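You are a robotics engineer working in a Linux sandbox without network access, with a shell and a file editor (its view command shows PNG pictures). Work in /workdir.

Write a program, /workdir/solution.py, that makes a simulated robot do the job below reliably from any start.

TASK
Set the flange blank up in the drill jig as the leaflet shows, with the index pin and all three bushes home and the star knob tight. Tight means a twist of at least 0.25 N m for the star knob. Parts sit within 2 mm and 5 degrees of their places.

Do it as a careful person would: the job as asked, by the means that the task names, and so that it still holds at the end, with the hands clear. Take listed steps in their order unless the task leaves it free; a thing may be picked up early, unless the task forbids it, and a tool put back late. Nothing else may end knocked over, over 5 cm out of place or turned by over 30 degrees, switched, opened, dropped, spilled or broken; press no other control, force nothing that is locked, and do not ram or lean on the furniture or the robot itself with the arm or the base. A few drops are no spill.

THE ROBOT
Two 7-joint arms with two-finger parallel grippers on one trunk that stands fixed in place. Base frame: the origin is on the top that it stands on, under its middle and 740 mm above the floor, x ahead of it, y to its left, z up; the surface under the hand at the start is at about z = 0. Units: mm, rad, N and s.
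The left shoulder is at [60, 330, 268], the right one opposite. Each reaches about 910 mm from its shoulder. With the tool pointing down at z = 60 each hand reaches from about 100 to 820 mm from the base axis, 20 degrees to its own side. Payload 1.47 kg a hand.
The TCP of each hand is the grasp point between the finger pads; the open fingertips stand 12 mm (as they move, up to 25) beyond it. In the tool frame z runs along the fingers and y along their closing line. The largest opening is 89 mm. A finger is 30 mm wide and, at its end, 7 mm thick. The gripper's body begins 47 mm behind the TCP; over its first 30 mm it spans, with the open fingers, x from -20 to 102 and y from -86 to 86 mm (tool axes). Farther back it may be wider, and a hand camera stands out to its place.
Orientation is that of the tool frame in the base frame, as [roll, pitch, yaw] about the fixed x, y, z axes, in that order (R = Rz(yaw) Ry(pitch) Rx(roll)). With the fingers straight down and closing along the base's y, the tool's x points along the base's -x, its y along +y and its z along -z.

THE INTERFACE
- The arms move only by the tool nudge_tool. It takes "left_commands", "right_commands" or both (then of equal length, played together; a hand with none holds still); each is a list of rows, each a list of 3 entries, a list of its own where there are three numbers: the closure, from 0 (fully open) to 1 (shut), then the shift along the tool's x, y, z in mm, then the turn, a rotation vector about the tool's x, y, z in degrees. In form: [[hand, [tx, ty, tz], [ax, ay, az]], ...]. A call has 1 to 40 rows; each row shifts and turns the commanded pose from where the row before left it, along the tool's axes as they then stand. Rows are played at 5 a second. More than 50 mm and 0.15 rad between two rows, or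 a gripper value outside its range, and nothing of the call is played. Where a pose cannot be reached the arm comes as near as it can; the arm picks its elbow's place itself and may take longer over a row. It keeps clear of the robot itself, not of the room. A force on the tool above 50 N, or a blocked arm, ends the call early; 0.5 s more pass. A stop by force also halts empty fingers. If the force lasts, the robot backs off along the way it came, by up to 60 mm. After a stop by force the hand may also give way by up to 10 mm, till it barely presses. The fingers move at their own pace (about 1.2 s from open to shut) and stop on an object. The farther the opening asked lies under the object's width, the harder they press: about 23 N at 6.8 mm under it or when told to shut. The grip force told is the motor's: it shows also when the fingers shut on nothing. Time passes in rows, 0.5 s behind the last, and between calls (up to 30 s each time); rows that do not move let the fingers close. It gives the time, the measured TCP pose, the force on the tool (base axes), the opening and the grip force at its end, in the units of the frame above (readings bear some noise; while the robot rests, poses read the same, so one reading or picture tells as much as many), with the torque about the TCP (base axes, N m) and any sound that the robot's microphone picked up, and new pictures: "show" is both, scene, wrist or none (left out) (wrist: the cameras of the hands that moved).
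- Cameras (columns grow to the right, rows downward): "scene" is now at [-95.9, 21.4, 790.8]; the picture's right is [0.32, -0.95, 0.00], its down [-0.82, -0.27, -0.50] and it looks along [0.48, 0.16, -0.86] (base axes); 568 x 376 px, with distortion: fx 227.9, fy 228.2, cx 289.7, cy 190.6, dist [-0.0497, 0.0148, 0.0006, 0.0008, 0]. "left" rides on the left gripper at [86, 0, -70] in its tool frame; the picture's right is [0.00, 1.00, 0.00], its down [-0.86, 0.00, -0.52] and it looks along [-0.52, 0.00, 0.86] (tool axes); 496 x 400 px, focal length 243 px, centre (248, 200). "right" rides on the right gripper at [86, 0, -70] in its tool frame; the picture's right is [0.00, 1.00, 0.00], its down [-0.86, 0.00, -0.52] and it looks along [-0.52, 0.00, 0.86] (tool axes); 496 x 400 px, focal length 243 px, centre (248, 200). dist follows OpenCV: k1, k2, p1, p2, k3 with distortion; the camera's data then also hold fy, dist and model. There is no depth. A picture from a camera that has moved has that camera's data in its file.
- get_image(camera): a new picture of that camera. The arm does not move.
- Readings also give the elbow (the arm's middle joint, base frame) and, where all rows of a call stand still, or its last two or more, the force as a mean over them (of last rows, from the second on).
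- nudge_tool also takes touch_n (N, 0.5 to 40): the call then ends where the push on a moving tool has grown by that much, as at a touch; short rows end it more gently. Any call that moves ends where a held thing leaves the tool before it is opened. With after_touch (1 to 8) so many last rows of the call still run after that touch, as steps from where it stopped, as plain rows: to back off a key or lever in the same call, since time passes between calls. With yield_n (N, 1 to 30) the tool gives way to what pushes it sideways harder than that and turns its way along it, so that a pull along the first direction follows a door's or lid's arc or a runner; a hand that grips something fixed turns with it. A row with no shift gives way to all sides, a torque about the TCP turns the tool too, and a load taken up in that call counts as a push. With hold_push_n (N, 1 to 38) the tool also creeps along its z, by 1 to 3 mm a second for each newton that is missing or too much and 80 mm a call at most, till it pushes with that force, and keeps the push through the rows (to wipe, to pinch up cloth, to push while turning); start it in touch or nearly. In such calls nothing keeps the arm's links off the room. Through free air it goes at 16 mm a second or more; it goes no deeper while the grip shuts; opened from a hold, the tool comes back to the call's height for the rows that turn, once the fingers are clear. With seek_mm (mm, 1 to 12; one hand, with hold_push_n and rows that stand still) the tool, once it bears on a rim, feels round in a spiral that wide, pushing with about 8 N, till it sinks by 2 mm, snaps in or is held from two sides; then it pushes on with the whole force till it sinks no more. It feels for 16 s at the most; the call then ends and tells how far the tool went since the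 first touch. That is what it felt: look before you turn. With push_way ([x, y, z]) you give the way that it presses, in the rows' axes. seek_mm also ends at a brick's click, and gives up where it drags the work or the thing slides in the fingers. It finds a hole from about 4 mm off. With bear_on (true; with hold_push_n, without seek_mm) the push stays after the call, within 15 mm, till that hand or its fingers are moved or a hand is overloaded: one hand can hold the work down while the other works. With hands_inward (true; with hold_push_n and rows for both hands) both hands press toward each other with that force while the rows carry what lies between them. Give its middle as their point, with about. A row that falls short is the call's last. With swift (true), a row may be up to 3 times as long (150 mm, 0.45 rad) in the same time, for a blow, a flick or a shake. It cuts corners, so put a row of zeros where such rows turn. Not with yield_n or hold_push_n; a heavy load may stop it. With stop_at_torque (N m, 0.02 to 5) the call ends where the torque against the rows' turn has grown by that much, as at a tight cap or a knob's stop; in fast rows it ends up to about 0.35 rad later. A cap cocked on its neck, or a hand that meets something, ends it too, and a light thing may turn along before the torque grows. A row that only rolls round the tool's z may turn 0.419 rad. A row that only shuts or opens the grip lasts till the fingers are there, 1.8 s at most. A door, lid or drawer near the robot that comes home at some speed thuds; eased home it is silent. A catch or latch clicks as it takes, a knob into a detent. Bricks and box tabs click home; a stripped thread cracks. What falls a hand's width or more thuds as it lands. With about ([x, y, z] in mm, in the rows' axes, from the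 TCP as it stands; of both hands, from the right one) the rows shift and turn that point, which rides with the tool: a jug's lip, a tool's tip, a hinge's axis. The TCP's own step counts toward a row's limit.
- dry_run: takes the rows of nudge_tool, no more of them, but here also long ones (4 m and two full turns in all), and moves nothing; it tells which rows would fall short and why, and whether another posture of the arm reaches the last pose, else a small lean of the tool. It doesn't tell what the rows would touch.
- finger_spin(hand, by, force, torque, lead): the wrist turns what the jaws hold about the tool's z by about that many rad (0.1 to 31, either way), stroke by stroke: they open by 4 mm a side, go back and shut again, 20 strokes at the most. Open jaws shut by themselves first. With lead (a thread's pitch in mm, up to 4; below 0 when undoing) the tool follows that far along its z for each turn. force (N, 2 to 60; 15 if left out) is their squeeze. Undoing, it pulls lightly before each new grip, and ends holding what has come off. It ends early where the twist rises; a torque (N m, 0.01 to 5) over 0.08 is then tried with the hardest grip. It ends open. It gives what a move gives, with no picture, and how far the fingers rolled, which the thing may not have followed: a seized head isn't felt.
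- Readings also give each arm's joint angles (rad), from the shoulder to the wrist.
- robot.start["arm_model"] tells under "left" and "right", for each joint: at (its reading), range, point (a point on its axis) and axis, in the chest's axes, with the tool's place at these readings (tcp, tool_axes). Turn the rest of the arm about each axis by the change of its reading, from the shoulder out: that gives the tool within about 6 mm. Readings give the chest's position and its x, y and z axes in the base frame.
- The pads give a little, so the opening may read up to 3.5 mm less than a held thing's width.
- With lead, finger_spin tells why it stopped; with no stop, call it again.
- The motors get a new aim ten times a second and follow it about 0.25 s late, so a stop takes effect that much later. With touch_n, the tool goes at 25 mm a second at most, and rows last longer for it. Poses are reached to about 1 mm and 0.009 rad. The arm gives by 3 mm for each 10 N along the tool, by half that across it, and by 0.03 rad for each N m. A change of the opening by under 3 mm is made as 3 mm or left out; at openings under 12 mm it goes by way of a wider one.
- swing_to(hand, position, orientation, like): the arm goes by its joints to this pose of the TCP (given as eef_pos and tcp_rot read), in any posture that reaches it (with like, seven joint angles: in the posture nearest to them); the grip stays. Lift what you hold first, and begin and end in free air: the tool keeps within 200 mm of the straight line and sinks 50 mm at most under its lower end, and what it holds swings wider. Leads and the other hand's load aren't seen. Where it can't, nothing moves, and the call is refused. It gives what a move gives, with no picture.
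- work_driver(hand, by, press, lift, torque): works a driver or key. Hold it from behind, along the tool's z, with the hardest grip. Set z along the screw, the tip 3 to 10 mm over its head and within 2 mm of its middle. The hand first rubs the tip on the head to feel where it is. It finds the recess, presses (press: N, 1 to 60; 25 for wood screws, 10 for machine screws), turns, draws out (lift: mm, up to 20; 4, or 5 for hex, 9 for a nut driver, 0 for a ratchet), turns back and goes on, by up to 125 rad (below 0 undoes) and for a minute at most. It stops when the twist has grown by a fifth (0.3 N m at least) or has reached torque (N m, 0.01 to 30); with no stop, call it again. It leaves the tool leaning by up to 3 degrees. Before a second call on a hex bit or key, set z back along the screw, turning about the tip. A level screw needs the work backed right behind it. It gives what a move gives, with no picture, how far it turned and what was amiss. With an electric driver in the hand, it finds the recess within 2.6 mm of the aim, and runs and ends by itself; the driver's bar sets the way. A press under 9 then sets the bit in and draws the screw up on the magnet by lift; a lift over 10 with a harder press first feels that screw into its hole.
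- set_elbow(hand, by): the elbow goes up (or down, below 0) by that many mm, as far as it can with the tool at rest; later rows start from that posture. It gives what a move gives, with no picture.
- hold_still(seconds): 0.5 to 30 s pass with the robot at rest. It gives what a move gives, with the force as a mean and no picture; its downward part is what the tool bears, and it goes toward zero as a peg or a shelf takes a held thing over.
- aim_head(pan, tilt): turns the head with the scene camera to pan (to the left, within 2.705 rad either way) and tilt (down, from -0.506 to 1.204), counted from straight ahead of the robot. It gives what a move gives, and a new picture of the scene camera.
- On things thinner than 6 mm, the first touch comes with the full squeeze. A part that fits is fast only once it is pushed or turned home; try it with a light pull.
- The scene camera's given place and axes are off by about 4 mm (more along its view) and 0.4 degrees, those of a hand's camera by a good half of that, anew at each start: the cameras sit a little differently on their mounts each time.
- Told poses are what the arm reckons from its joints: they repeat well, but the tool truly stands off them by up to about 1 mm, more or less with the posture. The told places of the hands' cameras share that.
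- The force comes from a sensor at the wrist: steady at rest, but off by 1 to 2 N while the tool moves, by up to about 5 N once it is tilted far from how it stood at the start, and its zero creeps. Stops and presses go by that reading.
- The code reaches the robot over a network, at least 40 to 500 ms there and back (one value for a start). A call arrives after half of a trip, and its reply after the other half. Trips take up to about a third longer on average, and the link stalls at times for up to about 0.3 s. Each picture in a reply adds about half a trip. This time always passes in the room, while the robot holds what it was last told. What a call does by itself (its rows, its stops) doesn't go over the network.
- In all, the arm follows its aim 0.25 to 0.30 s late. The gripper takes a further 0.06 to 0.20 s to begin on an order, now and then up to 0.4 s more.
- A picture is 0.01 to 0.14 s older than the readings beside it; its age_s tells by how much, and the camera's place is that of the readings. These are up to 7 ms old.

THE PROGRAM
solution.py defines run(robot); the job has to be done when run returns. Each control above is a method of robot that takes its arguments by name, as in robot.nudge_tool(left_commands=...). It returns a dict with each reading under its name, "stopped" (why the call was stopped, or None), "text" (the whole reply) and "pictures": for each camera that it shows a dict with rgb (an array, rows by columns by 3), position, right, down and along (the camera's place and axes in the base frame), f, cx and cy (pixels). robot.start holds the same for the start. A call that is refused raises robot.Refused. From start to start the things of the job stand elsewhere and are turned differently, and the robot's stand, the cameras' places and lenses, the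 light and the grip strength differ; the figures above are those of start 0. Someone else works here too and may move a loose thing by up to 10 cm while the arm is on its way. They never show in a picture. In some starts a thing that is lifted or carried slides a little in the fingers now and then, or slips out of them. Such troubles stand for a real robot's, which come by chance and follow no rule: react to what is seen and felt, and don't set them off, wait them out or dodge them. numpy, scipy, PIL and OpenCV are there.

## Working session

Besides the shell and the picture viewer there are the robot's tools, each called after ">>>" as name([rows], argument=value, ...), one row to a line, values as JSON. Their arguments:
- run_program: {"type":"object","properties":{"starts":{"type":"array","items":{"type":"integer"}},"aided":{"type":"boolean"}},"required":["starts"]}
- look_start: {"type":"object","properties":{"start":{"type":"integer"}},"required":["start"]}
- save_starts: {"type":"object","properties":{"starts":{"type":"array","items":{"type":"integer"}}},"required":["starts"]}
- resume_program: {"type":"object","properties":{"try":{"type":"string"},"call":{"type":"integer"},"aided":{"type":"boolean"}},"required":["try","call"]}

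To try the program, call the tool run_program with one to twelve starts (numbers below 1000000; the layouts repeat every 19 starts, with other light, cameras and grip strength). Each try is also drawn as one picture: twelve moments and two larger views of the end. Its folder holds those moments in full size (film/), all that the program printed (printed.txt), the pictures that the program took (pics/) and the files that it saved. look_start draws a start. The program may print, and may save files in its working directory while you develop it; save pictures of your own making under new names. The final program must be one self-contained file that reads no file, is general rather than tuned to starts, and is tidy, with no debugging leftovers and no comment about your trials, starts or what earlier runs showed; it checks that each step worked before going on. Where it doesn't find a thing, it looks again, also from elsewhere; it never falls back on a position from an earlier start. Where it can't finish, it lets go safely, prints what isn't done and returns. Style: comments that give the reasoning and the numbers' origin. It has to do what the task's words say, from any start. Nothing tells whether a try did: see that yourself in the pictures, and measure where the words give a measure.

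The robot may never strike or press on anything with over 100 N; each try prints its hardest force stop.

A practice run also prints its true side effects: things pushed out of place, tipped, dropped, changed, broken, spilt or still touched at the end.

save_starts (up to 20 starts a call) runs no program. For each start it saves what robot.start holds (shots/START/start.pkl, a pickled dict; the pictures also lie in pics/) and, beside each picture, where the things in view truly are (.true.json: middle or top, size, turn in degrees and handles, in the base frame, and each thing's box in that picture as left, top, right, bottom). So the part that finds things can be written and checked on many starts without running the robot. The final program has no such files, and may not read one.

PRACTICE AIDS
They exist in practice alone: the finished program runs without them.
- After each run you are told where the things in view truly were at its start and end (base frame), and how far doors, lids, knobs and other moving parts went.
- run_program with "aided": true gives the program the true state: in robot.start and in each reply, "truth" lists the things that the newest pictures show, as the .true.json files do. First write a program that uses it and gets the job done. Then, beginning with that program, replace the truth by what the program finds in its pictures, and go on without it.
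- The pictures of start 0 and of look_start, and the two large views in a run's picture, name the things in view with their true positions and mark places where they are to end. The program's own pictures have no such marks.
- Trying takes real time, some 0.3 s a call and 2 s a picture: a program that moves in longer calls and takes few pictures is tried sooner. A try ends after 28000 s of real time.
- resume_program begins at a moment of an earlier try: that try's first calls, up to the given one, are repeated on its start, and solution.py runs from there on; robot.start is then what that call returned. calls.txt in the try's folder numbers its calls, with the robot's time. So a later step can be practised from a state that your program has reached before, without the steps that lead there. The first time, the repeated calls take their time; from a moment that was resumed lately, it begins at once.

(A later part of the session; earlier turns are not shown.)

View /workdir/pics/mleft.png

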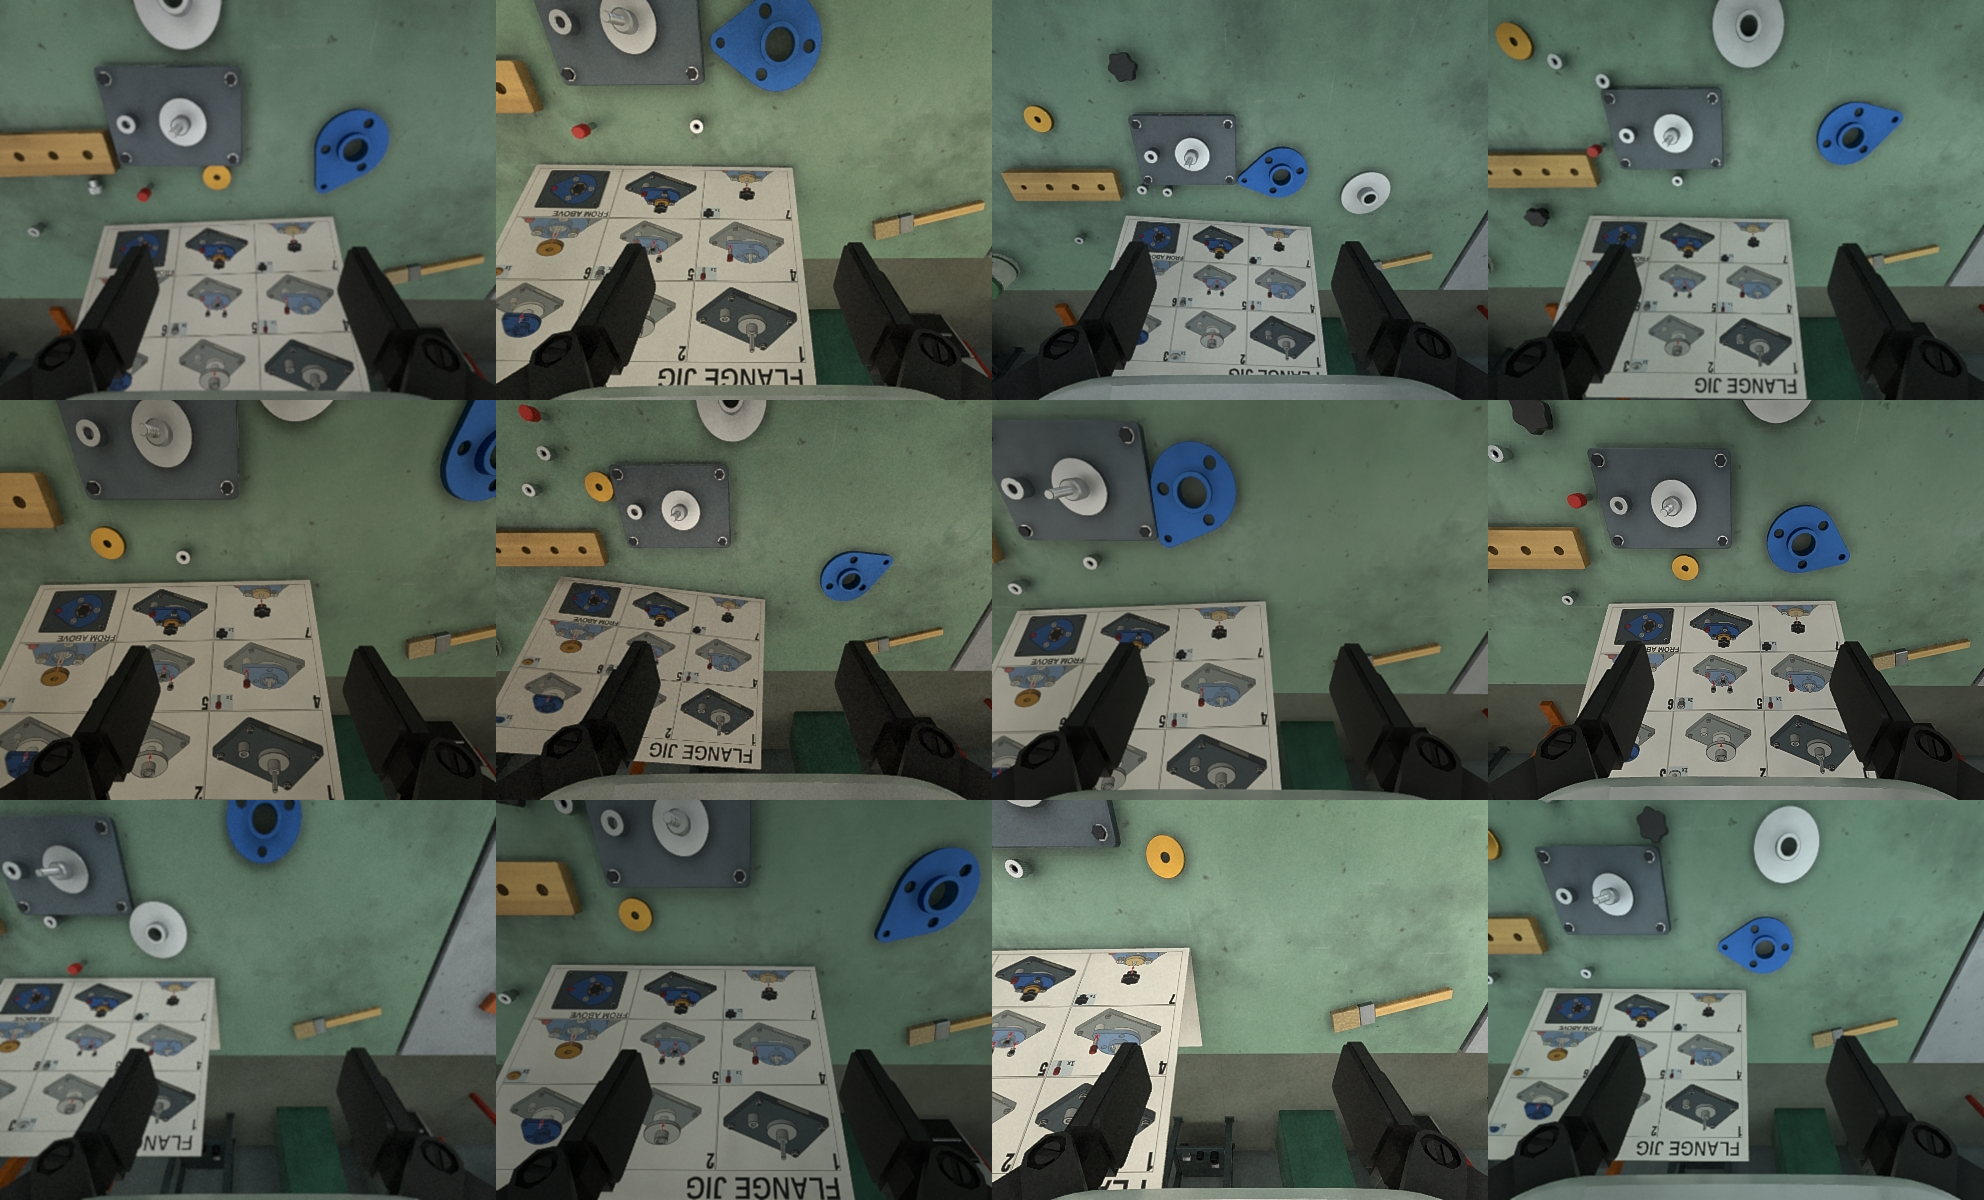

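```bash
mkdir -p /workdir/dev; cd /workdir; cat > dev/base0.py <<'EOF'
import numpy as np, cv2, math, pickle
from scipy.spatial.transform import Rotation as Rot
def rpy2R(r): return Rot.from_euler('xyz', r).as_matrix()
def R2rpy(R): return Rot.from_matrix(R).as_euler('xyz')
def Rz(a): return Rot.from_rotvec([0,0,a]).as_matrix()
def Ry(a): return Rot.from_rotvec([0,a,0]).as_matrix()
def Rx(a): return Rot.from_rotvec([a,0,0]).as_matrix()
DOWN=np.diag([-1.,1,-1])
class B:
    def __init__(s,robot):
        s.r=robot; s.st=dict(robot.start); s.g={'left':0.,'right':0.}; s.n=0
    def up(s,o):
        s.st.update(o); return o
    def pose(s,h): return np.array(s.st[h+'_eef_pos'],float), rpy2R(s.st[h+'_tcp_rot'])
    def rows(s,h,p,R,step=45,ast=0.14,g=None,p0=None,R0=None):
        if p0 is None: p0,R0=s.pose(h)
        p=np.array(p,float)
        rv=Rot.from_matrix(R0.T@R).as_rotvec()
        n=max(1,math.ceil(np.linalg.norm(p-p0)/step),math.ceil(np.linalg.norm(rv)/ast))
        out=[];Rc=R0
        for i in range(n):
            out.append([s.g[h] if g is None else g,(Rc.T@(p-p0)/n).tolist(),np.degrees(rv/n).tolist()])
            Rc=Rc@Rot.from_rotvec(rv/n).as_matrix()
        return out
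    def move(s,h,p,R,step=45,show=None,**k):
        rows=s.rows(h,p,R,step)
        if show: k['show']=show
        o=s.up(s.r.nudge_tool(**{h+'_commands':rows},**k))
        q,Q=s.pose(h)
        print('move',h,np.round(p,1),'err',np.round(q-p,1),np.round(Rot.from_matrix(Q@R.T).as_rotvec(),4),o['stopped'],o[h+'_force'],'t',o['clock'])
        return o
    def grip(s,h,g):
        s.g[h]=g
        o=s.up(s.r.nudge_tool(**{h+'_commands':[[g,[0,0,0],[0,0,0]]]}))
        print('grip',h,g,o[h+'_grip_width'],o[h+'_grasp_force'],o['clock'])
        return o
    def pic(s,h,name=None):
        o=s.r.get_image(camera=h)
        p=o['pictures'][h]
        s.n+=1
        pickle.dump({'pic':p,'st':{k:v for k,v in s.st.items() if k not in('pictures',)},'truth':o.get('truth')},open(f'shot_{s.n:03d}_{name or h}.pkl','wb'))
        return p
EOF
cat dev/base0.py > solution.py; cat >> solution.py <<'EOF'
def run(robot):
    b=B(robot)
    print(robot.start.get('truth'))
    # leaflet close-ups, start 1
    b.move('right',[330,-300,330],DOWN)
    n=np.array([-0.94,0,0.342]); upv=np.array([0.342,0,0.94])
    c=np.array([579.,102,133])
    R=Ry(-math.radians(38.7))@DOWN
    print(R@np.array([-0.52,0,0.86]))
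    first=True
    for (a,u,d) in [(0,0,300),(130,75,150),(0,75,150),(-130,75,150),(-130,-5,150),(0,-5,150),(130,-5,150),(130,-60,160),(0,-60,160),(-130,-60,160)]:
        cam=c+np.array([0,a,0])+upv*u+n*d
        if first: cam[2]+=20
        first=False
        p=cam-R@np.array([86,0,-70.])
        b.move('left',p,R)
        b.pic('left')
    o=b.r.get_image(camera='left'); print(o.keys()); print(o['text'])
EOF
```

```text
(no output)
```

>>> run_program(starts=[1], aided=true)

```text
start 1: the program ran to its end; ended at 20 s after 22 calls; force stops 0; side effects: none; picture: runs/003_start1/film.png
truly, at the start (base frame, mm): flange blank middle [208.0, 255.0, 15.0], turned 5.0 degrees; jig plate middle [363.0, 263.0, 13.0], turned -92.0 degrees; drill bush middle [150.0, -119.0, 12.0], turned -6.0 degrees; drill bush middle [462.0, 166.0, 12.0], turned 35.0 degrees; drill bush middle [272.0, -169.0, 12.0], turned 178.0 degrees; index pin middle [464.0, 6.0, 22.0], turned -34.0 degrees; clamp washer middle [179.0, 38.0, 5.0], turned 96.0 degrees; star knob middle [520.0, -222.0, 14.0], turned -19.0 degrees; flange jig leaflet middle [627.0, 102.0, 133.0], turned -91.0 degrees; bush block middle [410.0, -170.0, 11.0], turned -90.0 degrees
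truly, at the end (base frame, mm): flange blank middle [208.0, 255.0, 15.0], turned 5.0 degrees; jig plate middle [363.0, 263.0, 13.0], turned -92.0 degrees; drill bush middle [150.0, -119.0, 12.0], turned -6.0 degrees; drill bush middle [462.0, 166.0, 12.0], turned 35.0 degrees; drill bush middle [272.0, -169.0, 12.0], turned 178.0 degrees; index pin middle [464.0, 6.0, 22.0], turned -34.0 degrees; clamp washer middle [179.0, 38.0, 5.0], turned 96.0 degrees; star knob middle [520.0, -222.0, 14.0], turned -19.0 degrees; flange jig leaflet middle [627.0, 102.0, 133.0], turned -91.0 degrees; bush block middle [410.0, -170.0, 11.0], turned -90.0 degrees; sealed tin middle [650.0, -430.0, 35.0], turned -102.0 degrees
, {'name': 'jig plate', 'centre': [363.0, 263.0, 13.0], 'size': [141.0, 108.0, 26.0], 'yaw': -92.0, 'tilt': 0, 'foot_top_z': [0.0, 26.0]}, {'name': 'drill bush', 'centre': [150.0, -119.0, 12.0], 'size': [20.0, 20.0, 23.0], 'yaw': -6.0, 'tilt': 0, 'foot_top_z': [0.0, 23.0]}, {'name': 'drill bush', 'centre': [462.0, 166.0, 12.0], 'size': [20.0, 20.0, 23.0], 'yaw': 35.0, 'tilt': 0, 'foot_top_z': [0.0, 23.0]}, {'name': 'drill bush', 'centre': [272.0, -169.0, 12.0], 'size': [20.0, 20.0, 23.0], 'yaw': 178.0, 'tilt': 0, 'foot_top_z': [0.0, 23.0]}, {'name': 'index pin', 'centre': [464.0, 6.0, 22.0], 'size': [18.0, 18.0, 44.0], 'yaw': -34.0, 'tilt': 0, 'foot_top_z': [0.0, 44.0]}, {'name': 'clamp washer', 'centre': [179.0, 38.0, 5.0], 'size': [46.0, 46.0, 9.0], 'yaw': 96.0, 'tilt': 0, 'foot_top_z': [0.0, 9.0]}, {'name': 'star knob', 'centre': [520.0, -222.0, 14.0], 'size': [44.0, 40.0, 28.0], 'yaw': -19.0, 'tilt': 0, 'foot_top_z': [0.0, 28.0]}, {'name': 'flange jig leaflet', 'centre': [627.0, 102.0, 133.0], 'size': [420.0, 193.0, 265.0], 'yaw': -91.0, 'tilt': 0, 'foot_top_z':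 [0.0, 265.0]}, {'name': 'bush block', 'centre': [410.0, -170.0, 11.0], 'size': [220.0, 64.0, 21.0], 'yaw': -90.0, 'tilt': 0, 'foot_top_z': [0.0, 21.0]}]
move right [ 330 -300  330] err [ 0.5  0.2 -0.1] [-0.0004 -0.      0.0004] None [-0.1, 0.4, -0.5] t 2.2
[ 0.9435325   0.         -0.34604397]
move left [407.9 102.  254.7] err [-0.2 -0.4 -0.5] [-0.0028 -0.0016 -0.0007] None [0.4, -0.2, -0.1] t 3.9
move left [574.5 232.  253.9] err [-0.3 -0.1  0.6] [-0.0012  0.0004 -0.0026] None [0.4, 0.0, -0.3] t 6.4
move left [574.5 102.  253.9] err [ 1.2  1.1 -0.1] [0.0012 0.0014 0.0006] None [0.3, -0.1, -0.2] t 8.7
move left [574.5 -28.  253.9] err [-0.1 -0.4 -1. ] [0.0028 0.0034 0.0018] None [0.4, 0.0, -0.4] t 10.1
move left [547.2 -28.  178.7] err [ 0.5 -0.7  0.4] [ 0.0012 -0.0046  0.0046] None [0.3, 0.1, -0.1] t 12.0
move left [547.2 102.  178.7] err [ 0.1  0.1 -0.8] [-0.0067  0.0014 -0.007 ] None [0.2, 0.0, -0.4] t 13.3
move left [547.2 232.  178.7] err [-0.1  0.   1.3] [ 0.0044  0.0004 -0.0021] None [0.3, 0.1, -0.2] t 14.7
move left [519.  232.  130.5] err [-0.2  0.2  0.3] [-0.0028 -0.0016  0.0033] None [0.7, -0.2, -0.3] t 15.9
move left [519.  102.  130.5] err [ 0.2  1.2 -0.8] [-0.0028 -0.0006  0.0033] None [0.3, 0.1, -0.3] t 18.0
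move left [519.  -28.  130.5] err [-0.5 -1.5 -1.2] [ 0.0067  0.0014 -0.0032] None [0.0, -0.1, -0.2] t 19.4
dict_keys(['stopped', 'text', 'taken', 'truth', 'pictures'])
taken
```

```bash
cd /workdir; ls -R runs/003_start1 | head -80; cat runs/003_start1/calls.txt | cut -c1-200 | head; python3 -c "
import cv2,numpy as np,glob
fs=sorted(glob.glob('runs/003_start1/pics/*left.png'));print(fs)
ims=[cv2.imread(f)[::-1,::-1] for f in fs]
ims=ims[-11:-1]
cv2.imwrite('pics/l0.png',cv2.resize(ims[0],None,fx=3,fy=3,interpolation=cv2.INTER_CUBIC))
o=[1,2,3,6,5,4,7,8,9]
cv2.imwrite('pics/l1.png',cv2.resize(np.vstack([np.hstack([ims[j] for j in o[i:i+3]]) for i in (0,3,6)]),None,fx=1.33,fy=1.33,interpolation=cv2.INTER_CUBIC))
"
```

```text
runs/003_start1:
calls.txt
film
film.png
pics
printed.txt
shot_001_left.pkl
shot_002_left.pkl
shot_003_left.pkl
shot_004_left.pkl
shot_005_left.pkl
shot_006_left.pkl
shot_007_left.pkl
shot_008_left.pkl
shot_009_left.pkl
shot_010_left.pkl
solution.py

runs/003_start1/film:
00_0s.png
01_0s.png
02_6s.png
03_6s.png
04_6s.png
05_12s.png
06_12s.png
07_18s.png
08_18s.png
09_18s.png
10_20s.png
11_20s.png

runs/003_start1/pics:
000_left.json
000_left.png
000_right.json
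000_right.png
000_scene.json
000_scene.png
003_left.json
003_left.png
006_left.json
006_left.png
008_left.json
008_left.png
010_left.json
010_left.png
013_left.json
013_left.png
015_left.json
015_left.png
017_left.json
017_left.png
019_left.json
019_left.png
022_left.json
022_left.png
024_left.json
024_left.png
025_left.json
025_left.png
1 2.2 s nudge_tool
2 3.9 s nudge_tool
3 4.0 s get_image
4 6.4 s nudge_tool
5 6.5 s get_image
6 8.7 s nudge_tool
7 8.7 s get_image
8 10.1 s nudge_tool
9 10.2 s get_image
10 12.0 s nudge_tool
['runs/003_start1/pics/000_left.png', 'runs/003_start1/pics/003_left.png', 'runs/003_start1/pics/006_left.png', 'runs/003_start1/pics/008_left.png', 'runs/003_start1/pics/010_left.png', 'runs/003_start1/pics/013_left.png', 'runs/003_start1/pics/015_left.png', 'runs/003_start1/pics/017_left.png', 'runs/003_start1/pics/019_left.png', 'runs/003_start1/pics/022_left.png', 'runs/003_start1/pics/024_left.png', 'runs/003_start1/pics/025_left.png']
```

View /workdir/pics/l1.png

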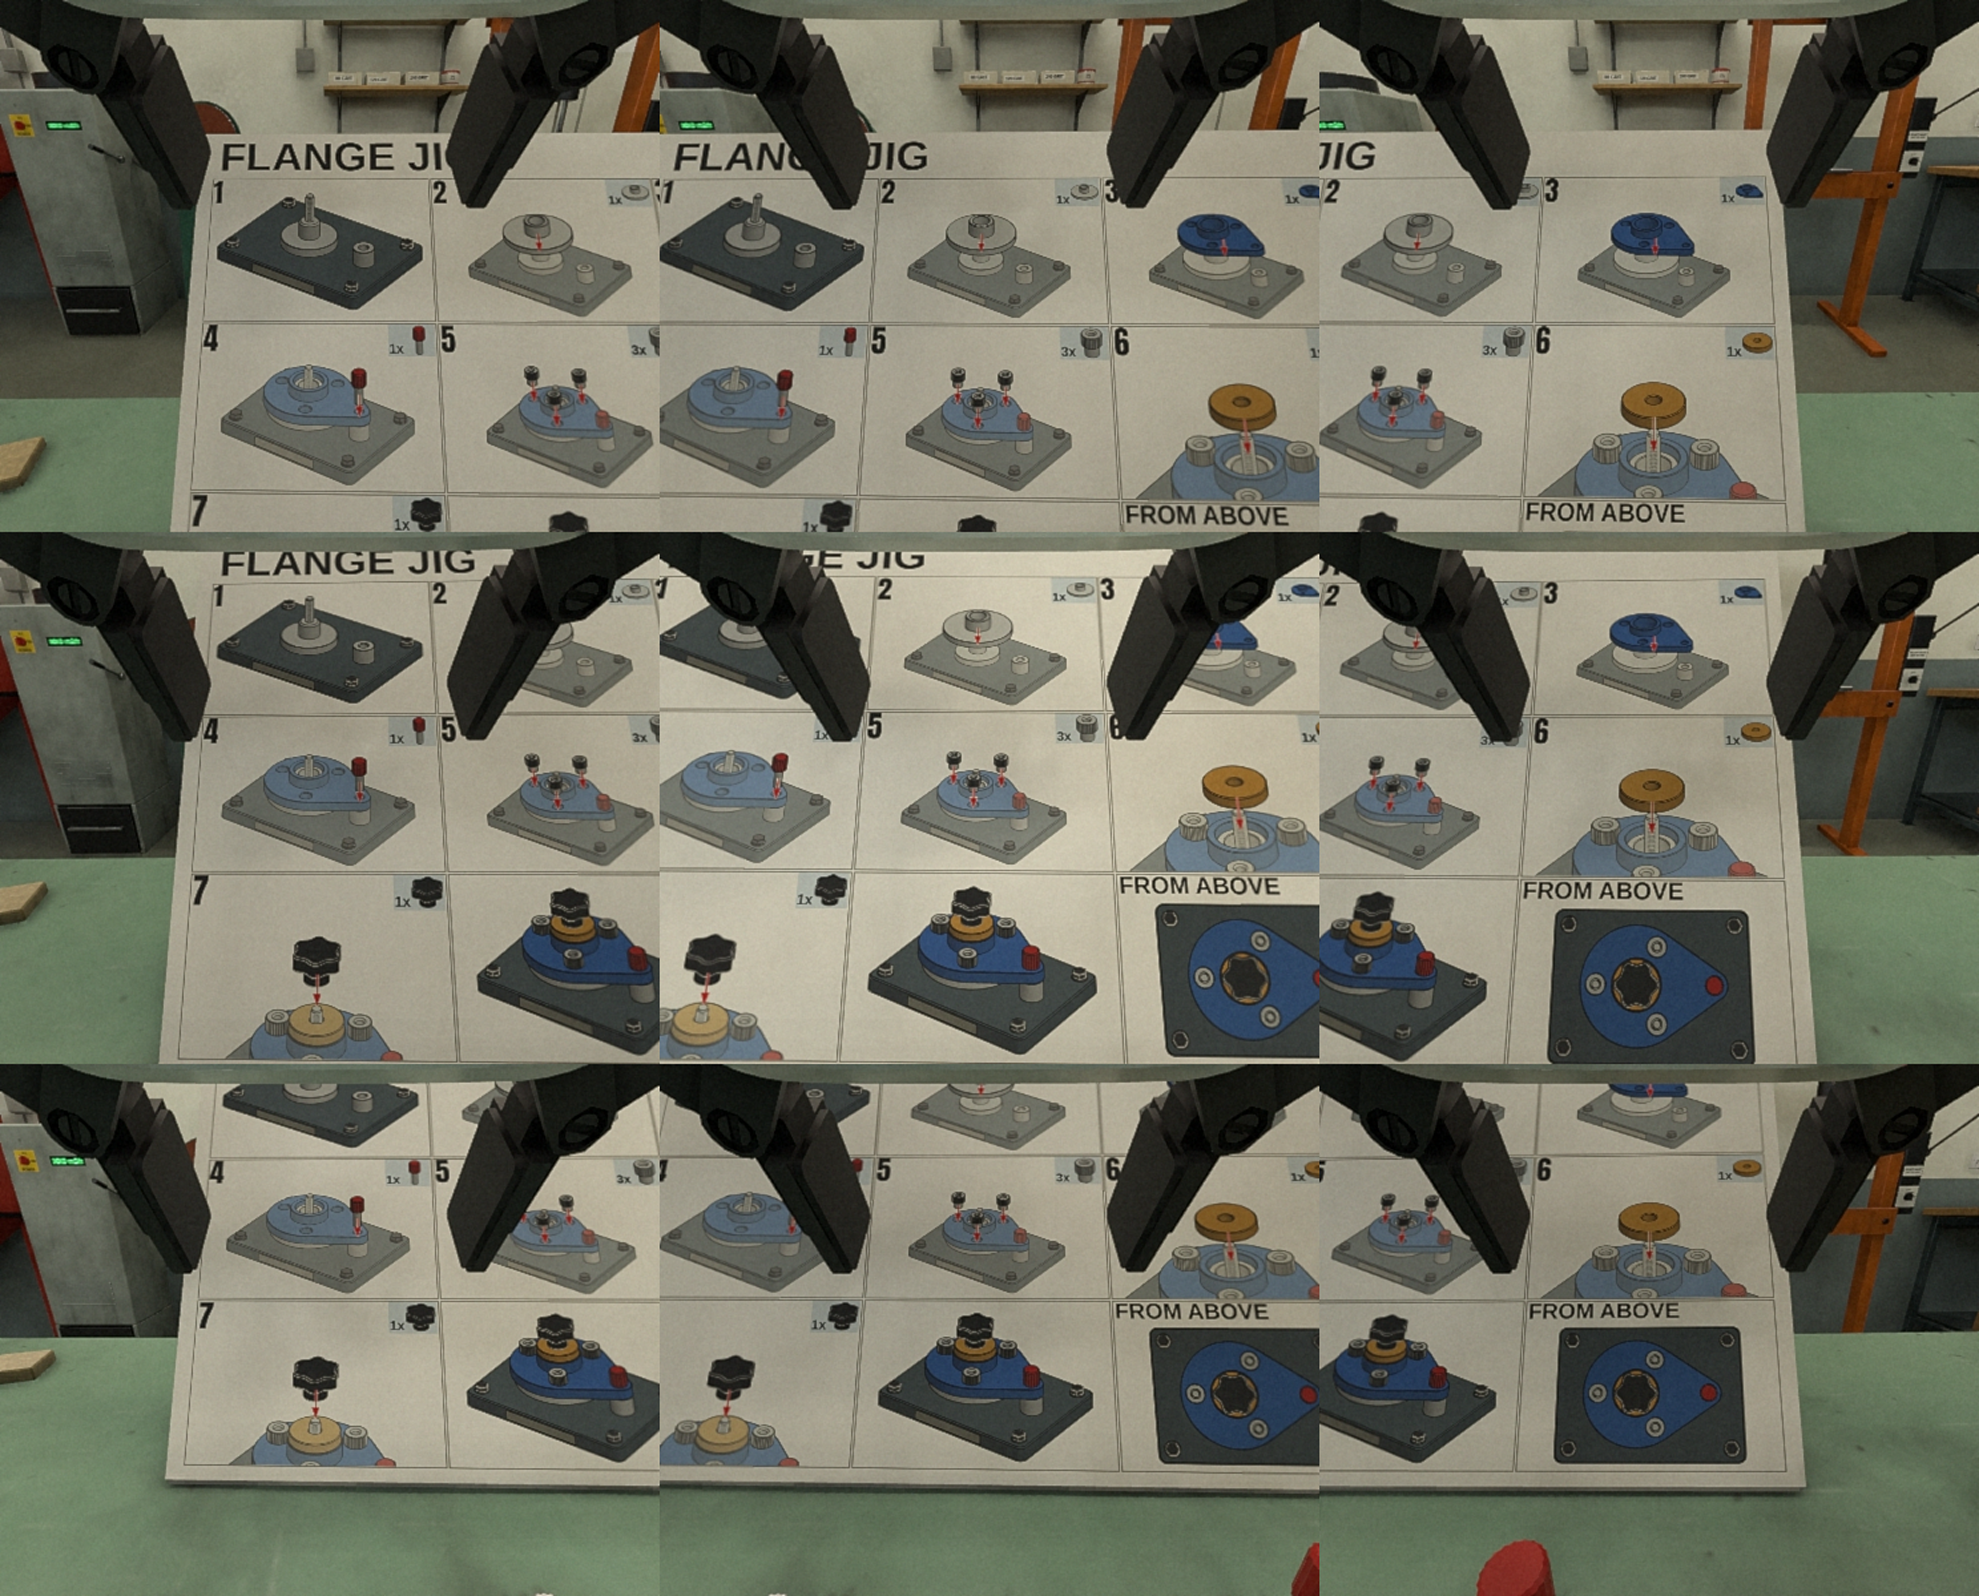

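```bash
cd /workdir; cat dev/base0.py > solution.py; cat >> solution.py <<'EOF'
def run(robot):
    b=B(robot)
    def look(h,target,d,yaw,pitch,name):
        # pitch: 0 = tool down
        R=Rz(math.radians(yaw))@Ry(-math.radians(pitch))@DOWN
        along=R@np.array([-0.517,0,0.856])
        cam=np.array(target,float)-along*d
        p=cam-R@np.array([86,0,-70.])
        q,_=b.pose(h)
        if np.linalg.norm((q-p)[:2])>70:
            b.move(h,[q[0],q[1],max(q[2],170)],b.pose(h)[1])
            b.move(h,[p[0],p[1],max(p[2],170)],R)
        b.move(h,p,R)
        b.move(h,p,R)
        b.pic(h,name)
    b.move('right',[330,-350,330],DOWN)
    for y,pi in [(0,0),(0,-31),(-60,0),(50,0),(-90,0),(-90,25)]:
        look('left',[360,80,35],190,y,pi,'jig')
    for y,pi in [(0,0),(0,-31),(-70,0),(-70,25)]:
        look('left',[363,263,13],150,y,pi,'plate')
    for y,pi in [(0,0),(0,-31),(-60,0),(0,15)]:
        look('left',[208,255,15],150,y,pi,'blank')
    b.move('left',[250,300,250],DOWN)
    b.move('left',[350,400,300],DOWN)
    for nm,t in [('bush',[272,-169,12]),('knob',[520,-222,14]),('pin',[464,6,22]),('washer',[179,38,5]),('block',[410,-170,11])]:
        for y,pi in [(0,0),(0,-31),(60,20)]:
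            look('right',t,135 if nm!='block' else 180,y,pi if nm!='pin' or pi>=0 else 0,nm)
EOF
```

```text
(no output)
```

>>> run_program(starts=[1])

```text
start 1: the program ran to its end; ended at 117 s after 106 calls; force stops 0; side effects: none; picture: runs/004_start1/film.png
truly, at the start (base frame, mm): flange blank middle [208.0, 255.0, 15.0], turned 5.0 degrees; jig plate middle [363.0, 263.0, 13.0], turned -92.0 degrees; drill bush middle [150.0, -119.0, 12.0], turned -6.0 degrees; drill bush middle [462.0, 166.0, 12.0], turned 35.0 degrees; drill bush middle [272.0, -169.0, 12.0], turned 178.0 degrees; index pin middle [464.0, 6.0, 22.0], turned -34.0 degrees; clamp washer middle [179.0, 38.0, 5.0], turned 96.0 degrees; star knob middle [520.0, -222.0, 14.0], turned -19.0 degrees; flange jig leaflet middle [627.0, 102.0, 133.0], turned -91.0 degrees; bush block middle [410.0, -170.0, 11.0], turned -90.0 degrees
truly, at the end (base frame, mm): flange blank middle [250.0, 337.0, 15.0], turned 6.0 degrees; jig plate middle [363.0, 263.0, 13.0], turned -92.0 degrees; drill bush middle [150.0, -119.0, 12.0], turned -6.0 degrees; drill bush middle [462.0, 166.0, 12.0], turned 35.0 degrees; drill bush middle [272.0, -169.0, 12.0], turned 178.0 degrees; index pin middle [464.0, 6.0, 22.0], turned -34.0 degrees; clamp washer middle [179.0, 38.0, 5.0], turned 96.0 degrees; star knob middle [520.0, -222.0, 14.0], turned -19.0 degrees; bush block middle [410.0, -170.0, 11.0], turned -90.0 degrees; sealed tin middle [650.0, -430.0, 35.0], turned -102.0 degrees; flange jig leaflet middle [627.0, 102.0, 133.0], turned -91.0 degrees; chip brush middle [638.0, 575.0, 6.0], turned -72.0 degrees
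 0.3, 0.1] t 83.6
move right [480.2   6.  170. ] err [-0.7 -0.3  0.2] [-0.0046  0.002  -0.0066] None [-0.2, -0.1, 0.1] t 85.6
move right [480.2   6.   67.6] err [ 0.4  0.8 -0.6] [ 0.0016 -0.003   0.0066] None [-0.2, -0.1, 0.1] t 86.8
move right [480.2   6.   67.6] err [ 0.8 -0.6 -0.3] [ 0.0036  0.004  -0.0016] None [-0.2, 0.1, 0.1] t 87.7
move right [480.2   6.   67.6] err [-0.5  0.9  0.4] [-0.0056 -0.003   0.0066] None [-0.1, -0.1, 0.0] t 88.6
move right [480.2   6.   67.6] err [-0.3 -0.4 -0.3] [ 0.0036 -0.005  -0.0016] None [-0.1, -0.3, 0.2] t 89.4
move right [463.8   5.7  70.4] err [-0.1  0.1  0.3] [0.0007 0.0013 0.0009] None [-0.3, 0.4, -0.1] t 91.7
move right [463.8   5.7  70.4] err [ 1.  -0.3  0.1] [ 0.0016  0.003  -0.0024] None [-0.2, 0.1, -0.3] t 92.5
move right [464.8   5.4 170. ] err [ 0.3 -0.4  0.4] [0. 0. 0.] None [0.0, 0.1, -0.3] t 93.8
move right [195.2  38.  170. ] err [-0.8  0.3 -0.4] [-0.0036 -0.002   0.0006] None [-0.1, -0.2, 0.0] t 96.0
move right [195.2  38.   50.6] err [-0.5  0.1 -0.2] [ 0.0016  0.003  -0.0006] None [-0.4, -0.1, 0.1] t 97.4
move right [195.2  38.   50.6] err [-0.1  0.2 -0.2] [ 0.0016  0.003  -0.0006] None [-0.2, 0.0, 0.0] t 98.2
move right [216.4  38.   35.7] err [ 0.5 -0.2  0.2] [ 0.0031 -0.0021 -0.0023] None [-0.2, 0.2, 1.1] t 99.7
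move right [216.4  38.   35.7] err [0.  0.1 0.2] [ 0.0014 -0.0021 -0.0012] None [-0.4, 0.3, 0.9] t 100.5
move right [178.8  37.7  53.4] err [-0.1  0.6  0.2] [-0.0024  0.002   0.0076] None [-0.2, 0.1, -0.1] t 103.2
move right [178.8  37.7  53.4] err [-0.  -0.4  0. ] [-0.0028  0.0033 -0.0011] None [-0.2, 0.2, -0.3] t 104.0
move right [178.8  37.3 170. ] err [-0.9 -0.9 -0.4] [ 0.0017 -0.001   0.    ] None [-0.3, 0.2, -0.5] t 105.4
move right [ 402.9 -170.   170. ] err [-1.   0.5  0.7] [-0.0016 -0.005  -0.0036] None [-0.3, -0.1, -0.1] t 108.4
move right [ 402.9 -170.    95.1] err [ 0.7 -1.   0.6] [-0.0016  0.002  -0.0036] None [-0.2, -0.2, 0.0] t 110.2
move right [ 402.9 -170.    95.1] err [-0.4  0.  -0.6] [-0.0026  0.002   0.0056] None [-0.3, -0.2, 0.0] t 111.0
move right [ 447.3 -170.    86.7] err [0.1 0.7 0.4] [0.0108 0.004  0.0001] None [0.0, 0.1, 0.8] t 112.5
move right [ 447.3 -170.    86.7] err [ 0.3 -0.9 -0.1] [ 0.0005 -0.0071  0.0003] None [-0.5, 0.4, 0.9] t 113.3
move right [ 392.3 -200.6   87.6] err [-0.6  1.   0.5] [-0.0036 -0.004  -0.0015] None [-0.4, 0.1, -0.5] t 116.0
move right [ 392.3 -200.6   87.6] err [-0.1 -0.4 -0.6] [-0.0017  0.0071 -0.0017] None [-0.3, 0.3, -0.3] t 116.8
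```

```bash
cd /workdir; cat > dev/mont.py <<'EOF'
import sys,pickle,glob,cv2,numpy as np
def mont(ims,cols,out,scale=1):
    h,w=ims[0].shape[:2]
    while len(ims)%cols: ims.append(np.zeros_like(ims[0]))
    m=np.vstack([np.hstack(ims[i:i+cols]) for i in range(0,len(ims),cols)])
    if scale!=1: m=cv2.resize(m,None,fx=scale,fy=scale,interpolation=cv2.INTER_CUBIC)
    cv2.imwrite(out,m)
if __name__=='__main__':
    pat,cols,scale,out=sys.argv[1:5]
    crop=list(map(int,sys.argv[5].split(','))) if len(sys.argv)>5 else None
    ims=[]
    for f in sorted(sum([glob.glob(p) for p in pat.split('+')],[])):
        im=pickle.load(open(f,'rb'))['pic']['rgb'][...,::-1] if f.endswith('pkl') else cv2.imread(f)
        if crop: im=im[crop[1]:crop[3],crop[0]:crop[2]]
        ims.append(np.ascontiguousarray(im))
    mont(ims,int(cols),out,float(scale))
EOF
python3 dev/mont.py 'runs/004_start1/shot*jig.pkl' 3 1.33 pics/a.png
python3 dev/mont.py 'runs/004_start1/shot*plate.pkl+runs/004_start1/shot*blank.pkl' 4 1 pics/b.png
python3 dev/mont.py 'runs/004_start1/shot*bush.pkl+runs/004_start1/shot*knob.pkl+runs/004_start1/shot*pin.pkl+runs/004_start1/shot*washer.pkl' 3 3 pics/c.png 168,140,328,260
head -40 runs/004_start1/printed.txt
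```

```text
move right [ 330 -350  330] err [1.1 0.7 0.7] [-0.0016 -0.      0.0004] None [0.0, 0.2, -0.1] t 2.4
move left [457.9 235.  304.9] err [-0.1  0.1  0. ] [-0.0012 -0.      0.    ] None [0.0, 0.1, 0.1] t 3.2
move left [347.8  80.  170. ] err [0.8 0.5 0.6] [-0.0004  0.002   0.0004] None [0.1, 0.1, -0.1] t 5.8
move left [347.8  80.  127.6] err [0.4 0.3 0.1] [ 0.0056 -0.002  -0.0004] None [-0.2, 0.1, -0.2] t 6.6
move left [347.8  80.  127.6] err [-0.3 -0.6 -0.4] [-0.0036 -0.004   0.0004] None [0.0, 0.0, 0.0] t 8.2
move left [397.2  80.  120.7] err [-0.8 -0.7 -1.2] [ 0.0014  0.0019 -0.0044] None [-0.1, 0.1, 0.0] t 9.9
move left [397.2  80.  120.7] err [0.1 0.7 1.1] [ 0.0014 -0.      0.0058] None [-0.3, 0.1, 0.0] t 10.7
move left [353.9  90.6 127.6] err [-0.3 -0.5 -0.8] [-0.0025  0.0004 -0.0054] None [0.0, 0.3, -0.3] t 13.4
move left [353.9  90.6 127.6] err [-0.2  0.5  0.1] [-0.0013  0.0022  0.0056] None [0.1, 0.1, 0.1] t 14.2
move left [352.1  70.6 127.6] err [1.  0.1 0.4] [ 0.001   0.0012 -0.0051] None [0.0, 0.3, -0.2] t 17.8
move left [352.1  70.6 127.6] err [-0.5  0.1 -0.3] [ 0.0023  0.0027 -0.0041] None [0.2, 0.3, 0.0] t 18.6
move left [360.   92.2 127.6] err [ 0.1 -0.3 -0.5] [-0.011  -0.0036  0.0032] None [0.2, 0.4, -0.6] t 23.0
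move left [360.   92.2 127.6] err [ 0.2 -0.5  0.6] [0.003  0.0036 0.0052] None [0.2, 0.0, -0.1] t 23.8
move left [360.  130.2 113.8] err [ -2.1 -34.1  13.4] [0.3933 0.0059 0.0112] None [0.1, 0.1, 0.0] t 24.7
move left [360.  130.2 113.8] err [ -3.  -32.9  13.3] [0.3783 0.0058 0.0112] None [0.0, 0.3, -0.1] t 25.5
move left [357.   97.3 170. ] err [-0.3 -0.2  0.2] [ 0.002  0.    -0.   ] None [-0.1, 0.2, -0.2] t 26.5
move left [371.4 263.  170. ] err [-0.6  0.2 -0.6] [-0.0056 -0.003   0.0004] None [0.2, -0.1, -0.1] t 29.5
move left [371.4 263.   71.4] err [ 0.2  0.  -0.3] [0.0076 0.002  0.0016] None [-0.1, 0.3, -0.1] t 30.7
move left [371.4 263.   71.4] err [0.4 0.  0. ] [-0.0036 -0.      0.0016] None [0.1, 0.2, 0.0] t 31.5
move left [400.3 263.   58.7] err [-0.2 -0.6  0.8] [-0.0014 -0.0001 -0.0008] None [-0.3, 0.3, 0.0] t 33.0
move left [400.3 263.   58.7] err [-0.2  1.  -0.6] [-0.0003 -0.0021  0.0008] None [-0.2, 0.2, 0.1] t 33.8
move left [365.9 255.1  71.4] err [ 1.4 -0.3 -0.2] [0.0191 0.0222 0.0593] None [0.0, 0.1, -0.1] t 36.5
move left [365.9 255.1  71.4] err [ 0.3 -0.9 -0.6] [0.021  0.023  0.0613] None [-0.1, 0.4, 0.1] t 37.3
move left [357.2 279.   69.5] err [  9.  -24.9   1.4] [0.4184 0.1856 0.0564] None [0.0, 0.2, -0.1] t 38.3
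move left [357.2 279.   69.5] err [  8.9 -25.1   2.6] [0.4172 0.1777 0.0579] None [0.1, 0.1, -0.1] t 39.1
move left [366.1 253.9 170. ] err [-0.2  0.2 -0.3] [ 0.0008 -0.0018 -0.    ] None [0.1, 0.0, 0.0] t 40.5
move left [216.4 255.  170. ] err [74.4 -0.3 -0.4] [ 0.0011  0.0166 -0.5796] None [0.3, 0.2, -0.1] t 42.1
move left [216.4 255.   73.4] err [22.8 -0.5 28.5] [-0.0052  0.0045 -0.1726] None [0.1, 0.2, 0.1] t 44.5
move left [216.4 255.   73.4] err [23.  -0.6 28.8] [-0.0072  0.0047 -0.1746] None [0.2, 0.2, 0.0] t 45.3
move left [245.3 255.   60.7] err [ 0.2 -0.2  0.4] [ 0.0057 -0.002   0.0022] None [-0.4, 0.2, -0.1] t 47.0
move left [245.3 255.   60.7] err [-0.7  0.  -0.9] [-0.0031 -0.002  -0.0047] None [-0.1, 0.3, 0.1] t 47.8
move left [212.2 247.7  73.4] err [13.4  3.1 -4. ] [0.1108 0.1882 0.3951] None [-0.3, 0.0, 0.0] t 49.8
move left [212.2 247.7  73.4] err [13.3  3.1 -4. ] [0.1107 0.1883 0.3961] None [0.0, 0.1, 0.1] t 50.6
move left [201.  255.   73.6] err [24.5 -4.2 -4.2] [ 0.0868  0.4733 -0.6461] None [0.0, 0.1, 0.1] t 51.5
move left [201.  255.   73.6] err [24.5 -4.2 -4.2] [ 0.0868  0.4733 -0.6461] None [0.0, 0.1, 0.0] t 52.3
move left [250 300 250] err [-0.1 -0.2 -0.6] [ 0.0036 -0.002   0.0006] None [-0.2, 0.3, -0.5] t 54.0
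move left [350 400 300] err [ 0.4  0.9 -0.6] [-0.0066  0.002   0.0056] None [0.1, 0.2, -0.1] t 55.4
move right [ 331.1 -349.3  330.7] err [-1.  -1.1  0. ] [0. 0. 0.] None [-0.1, 0.0, -0.1] t 57.0
move right [ 288.2 -169.   170. ] err [-0.6  0.  -0.8] [-0.0056  0.002  -0.0006] None [-0.1, 0.0, 0.2] t 58.8
move right [ 288.2 -169.    57.6] err [0.5 0.5 0.8] [ 0.0036 -0.002  -0.0004] None [-0.3, -0.1, 0.1] t 60.0
```

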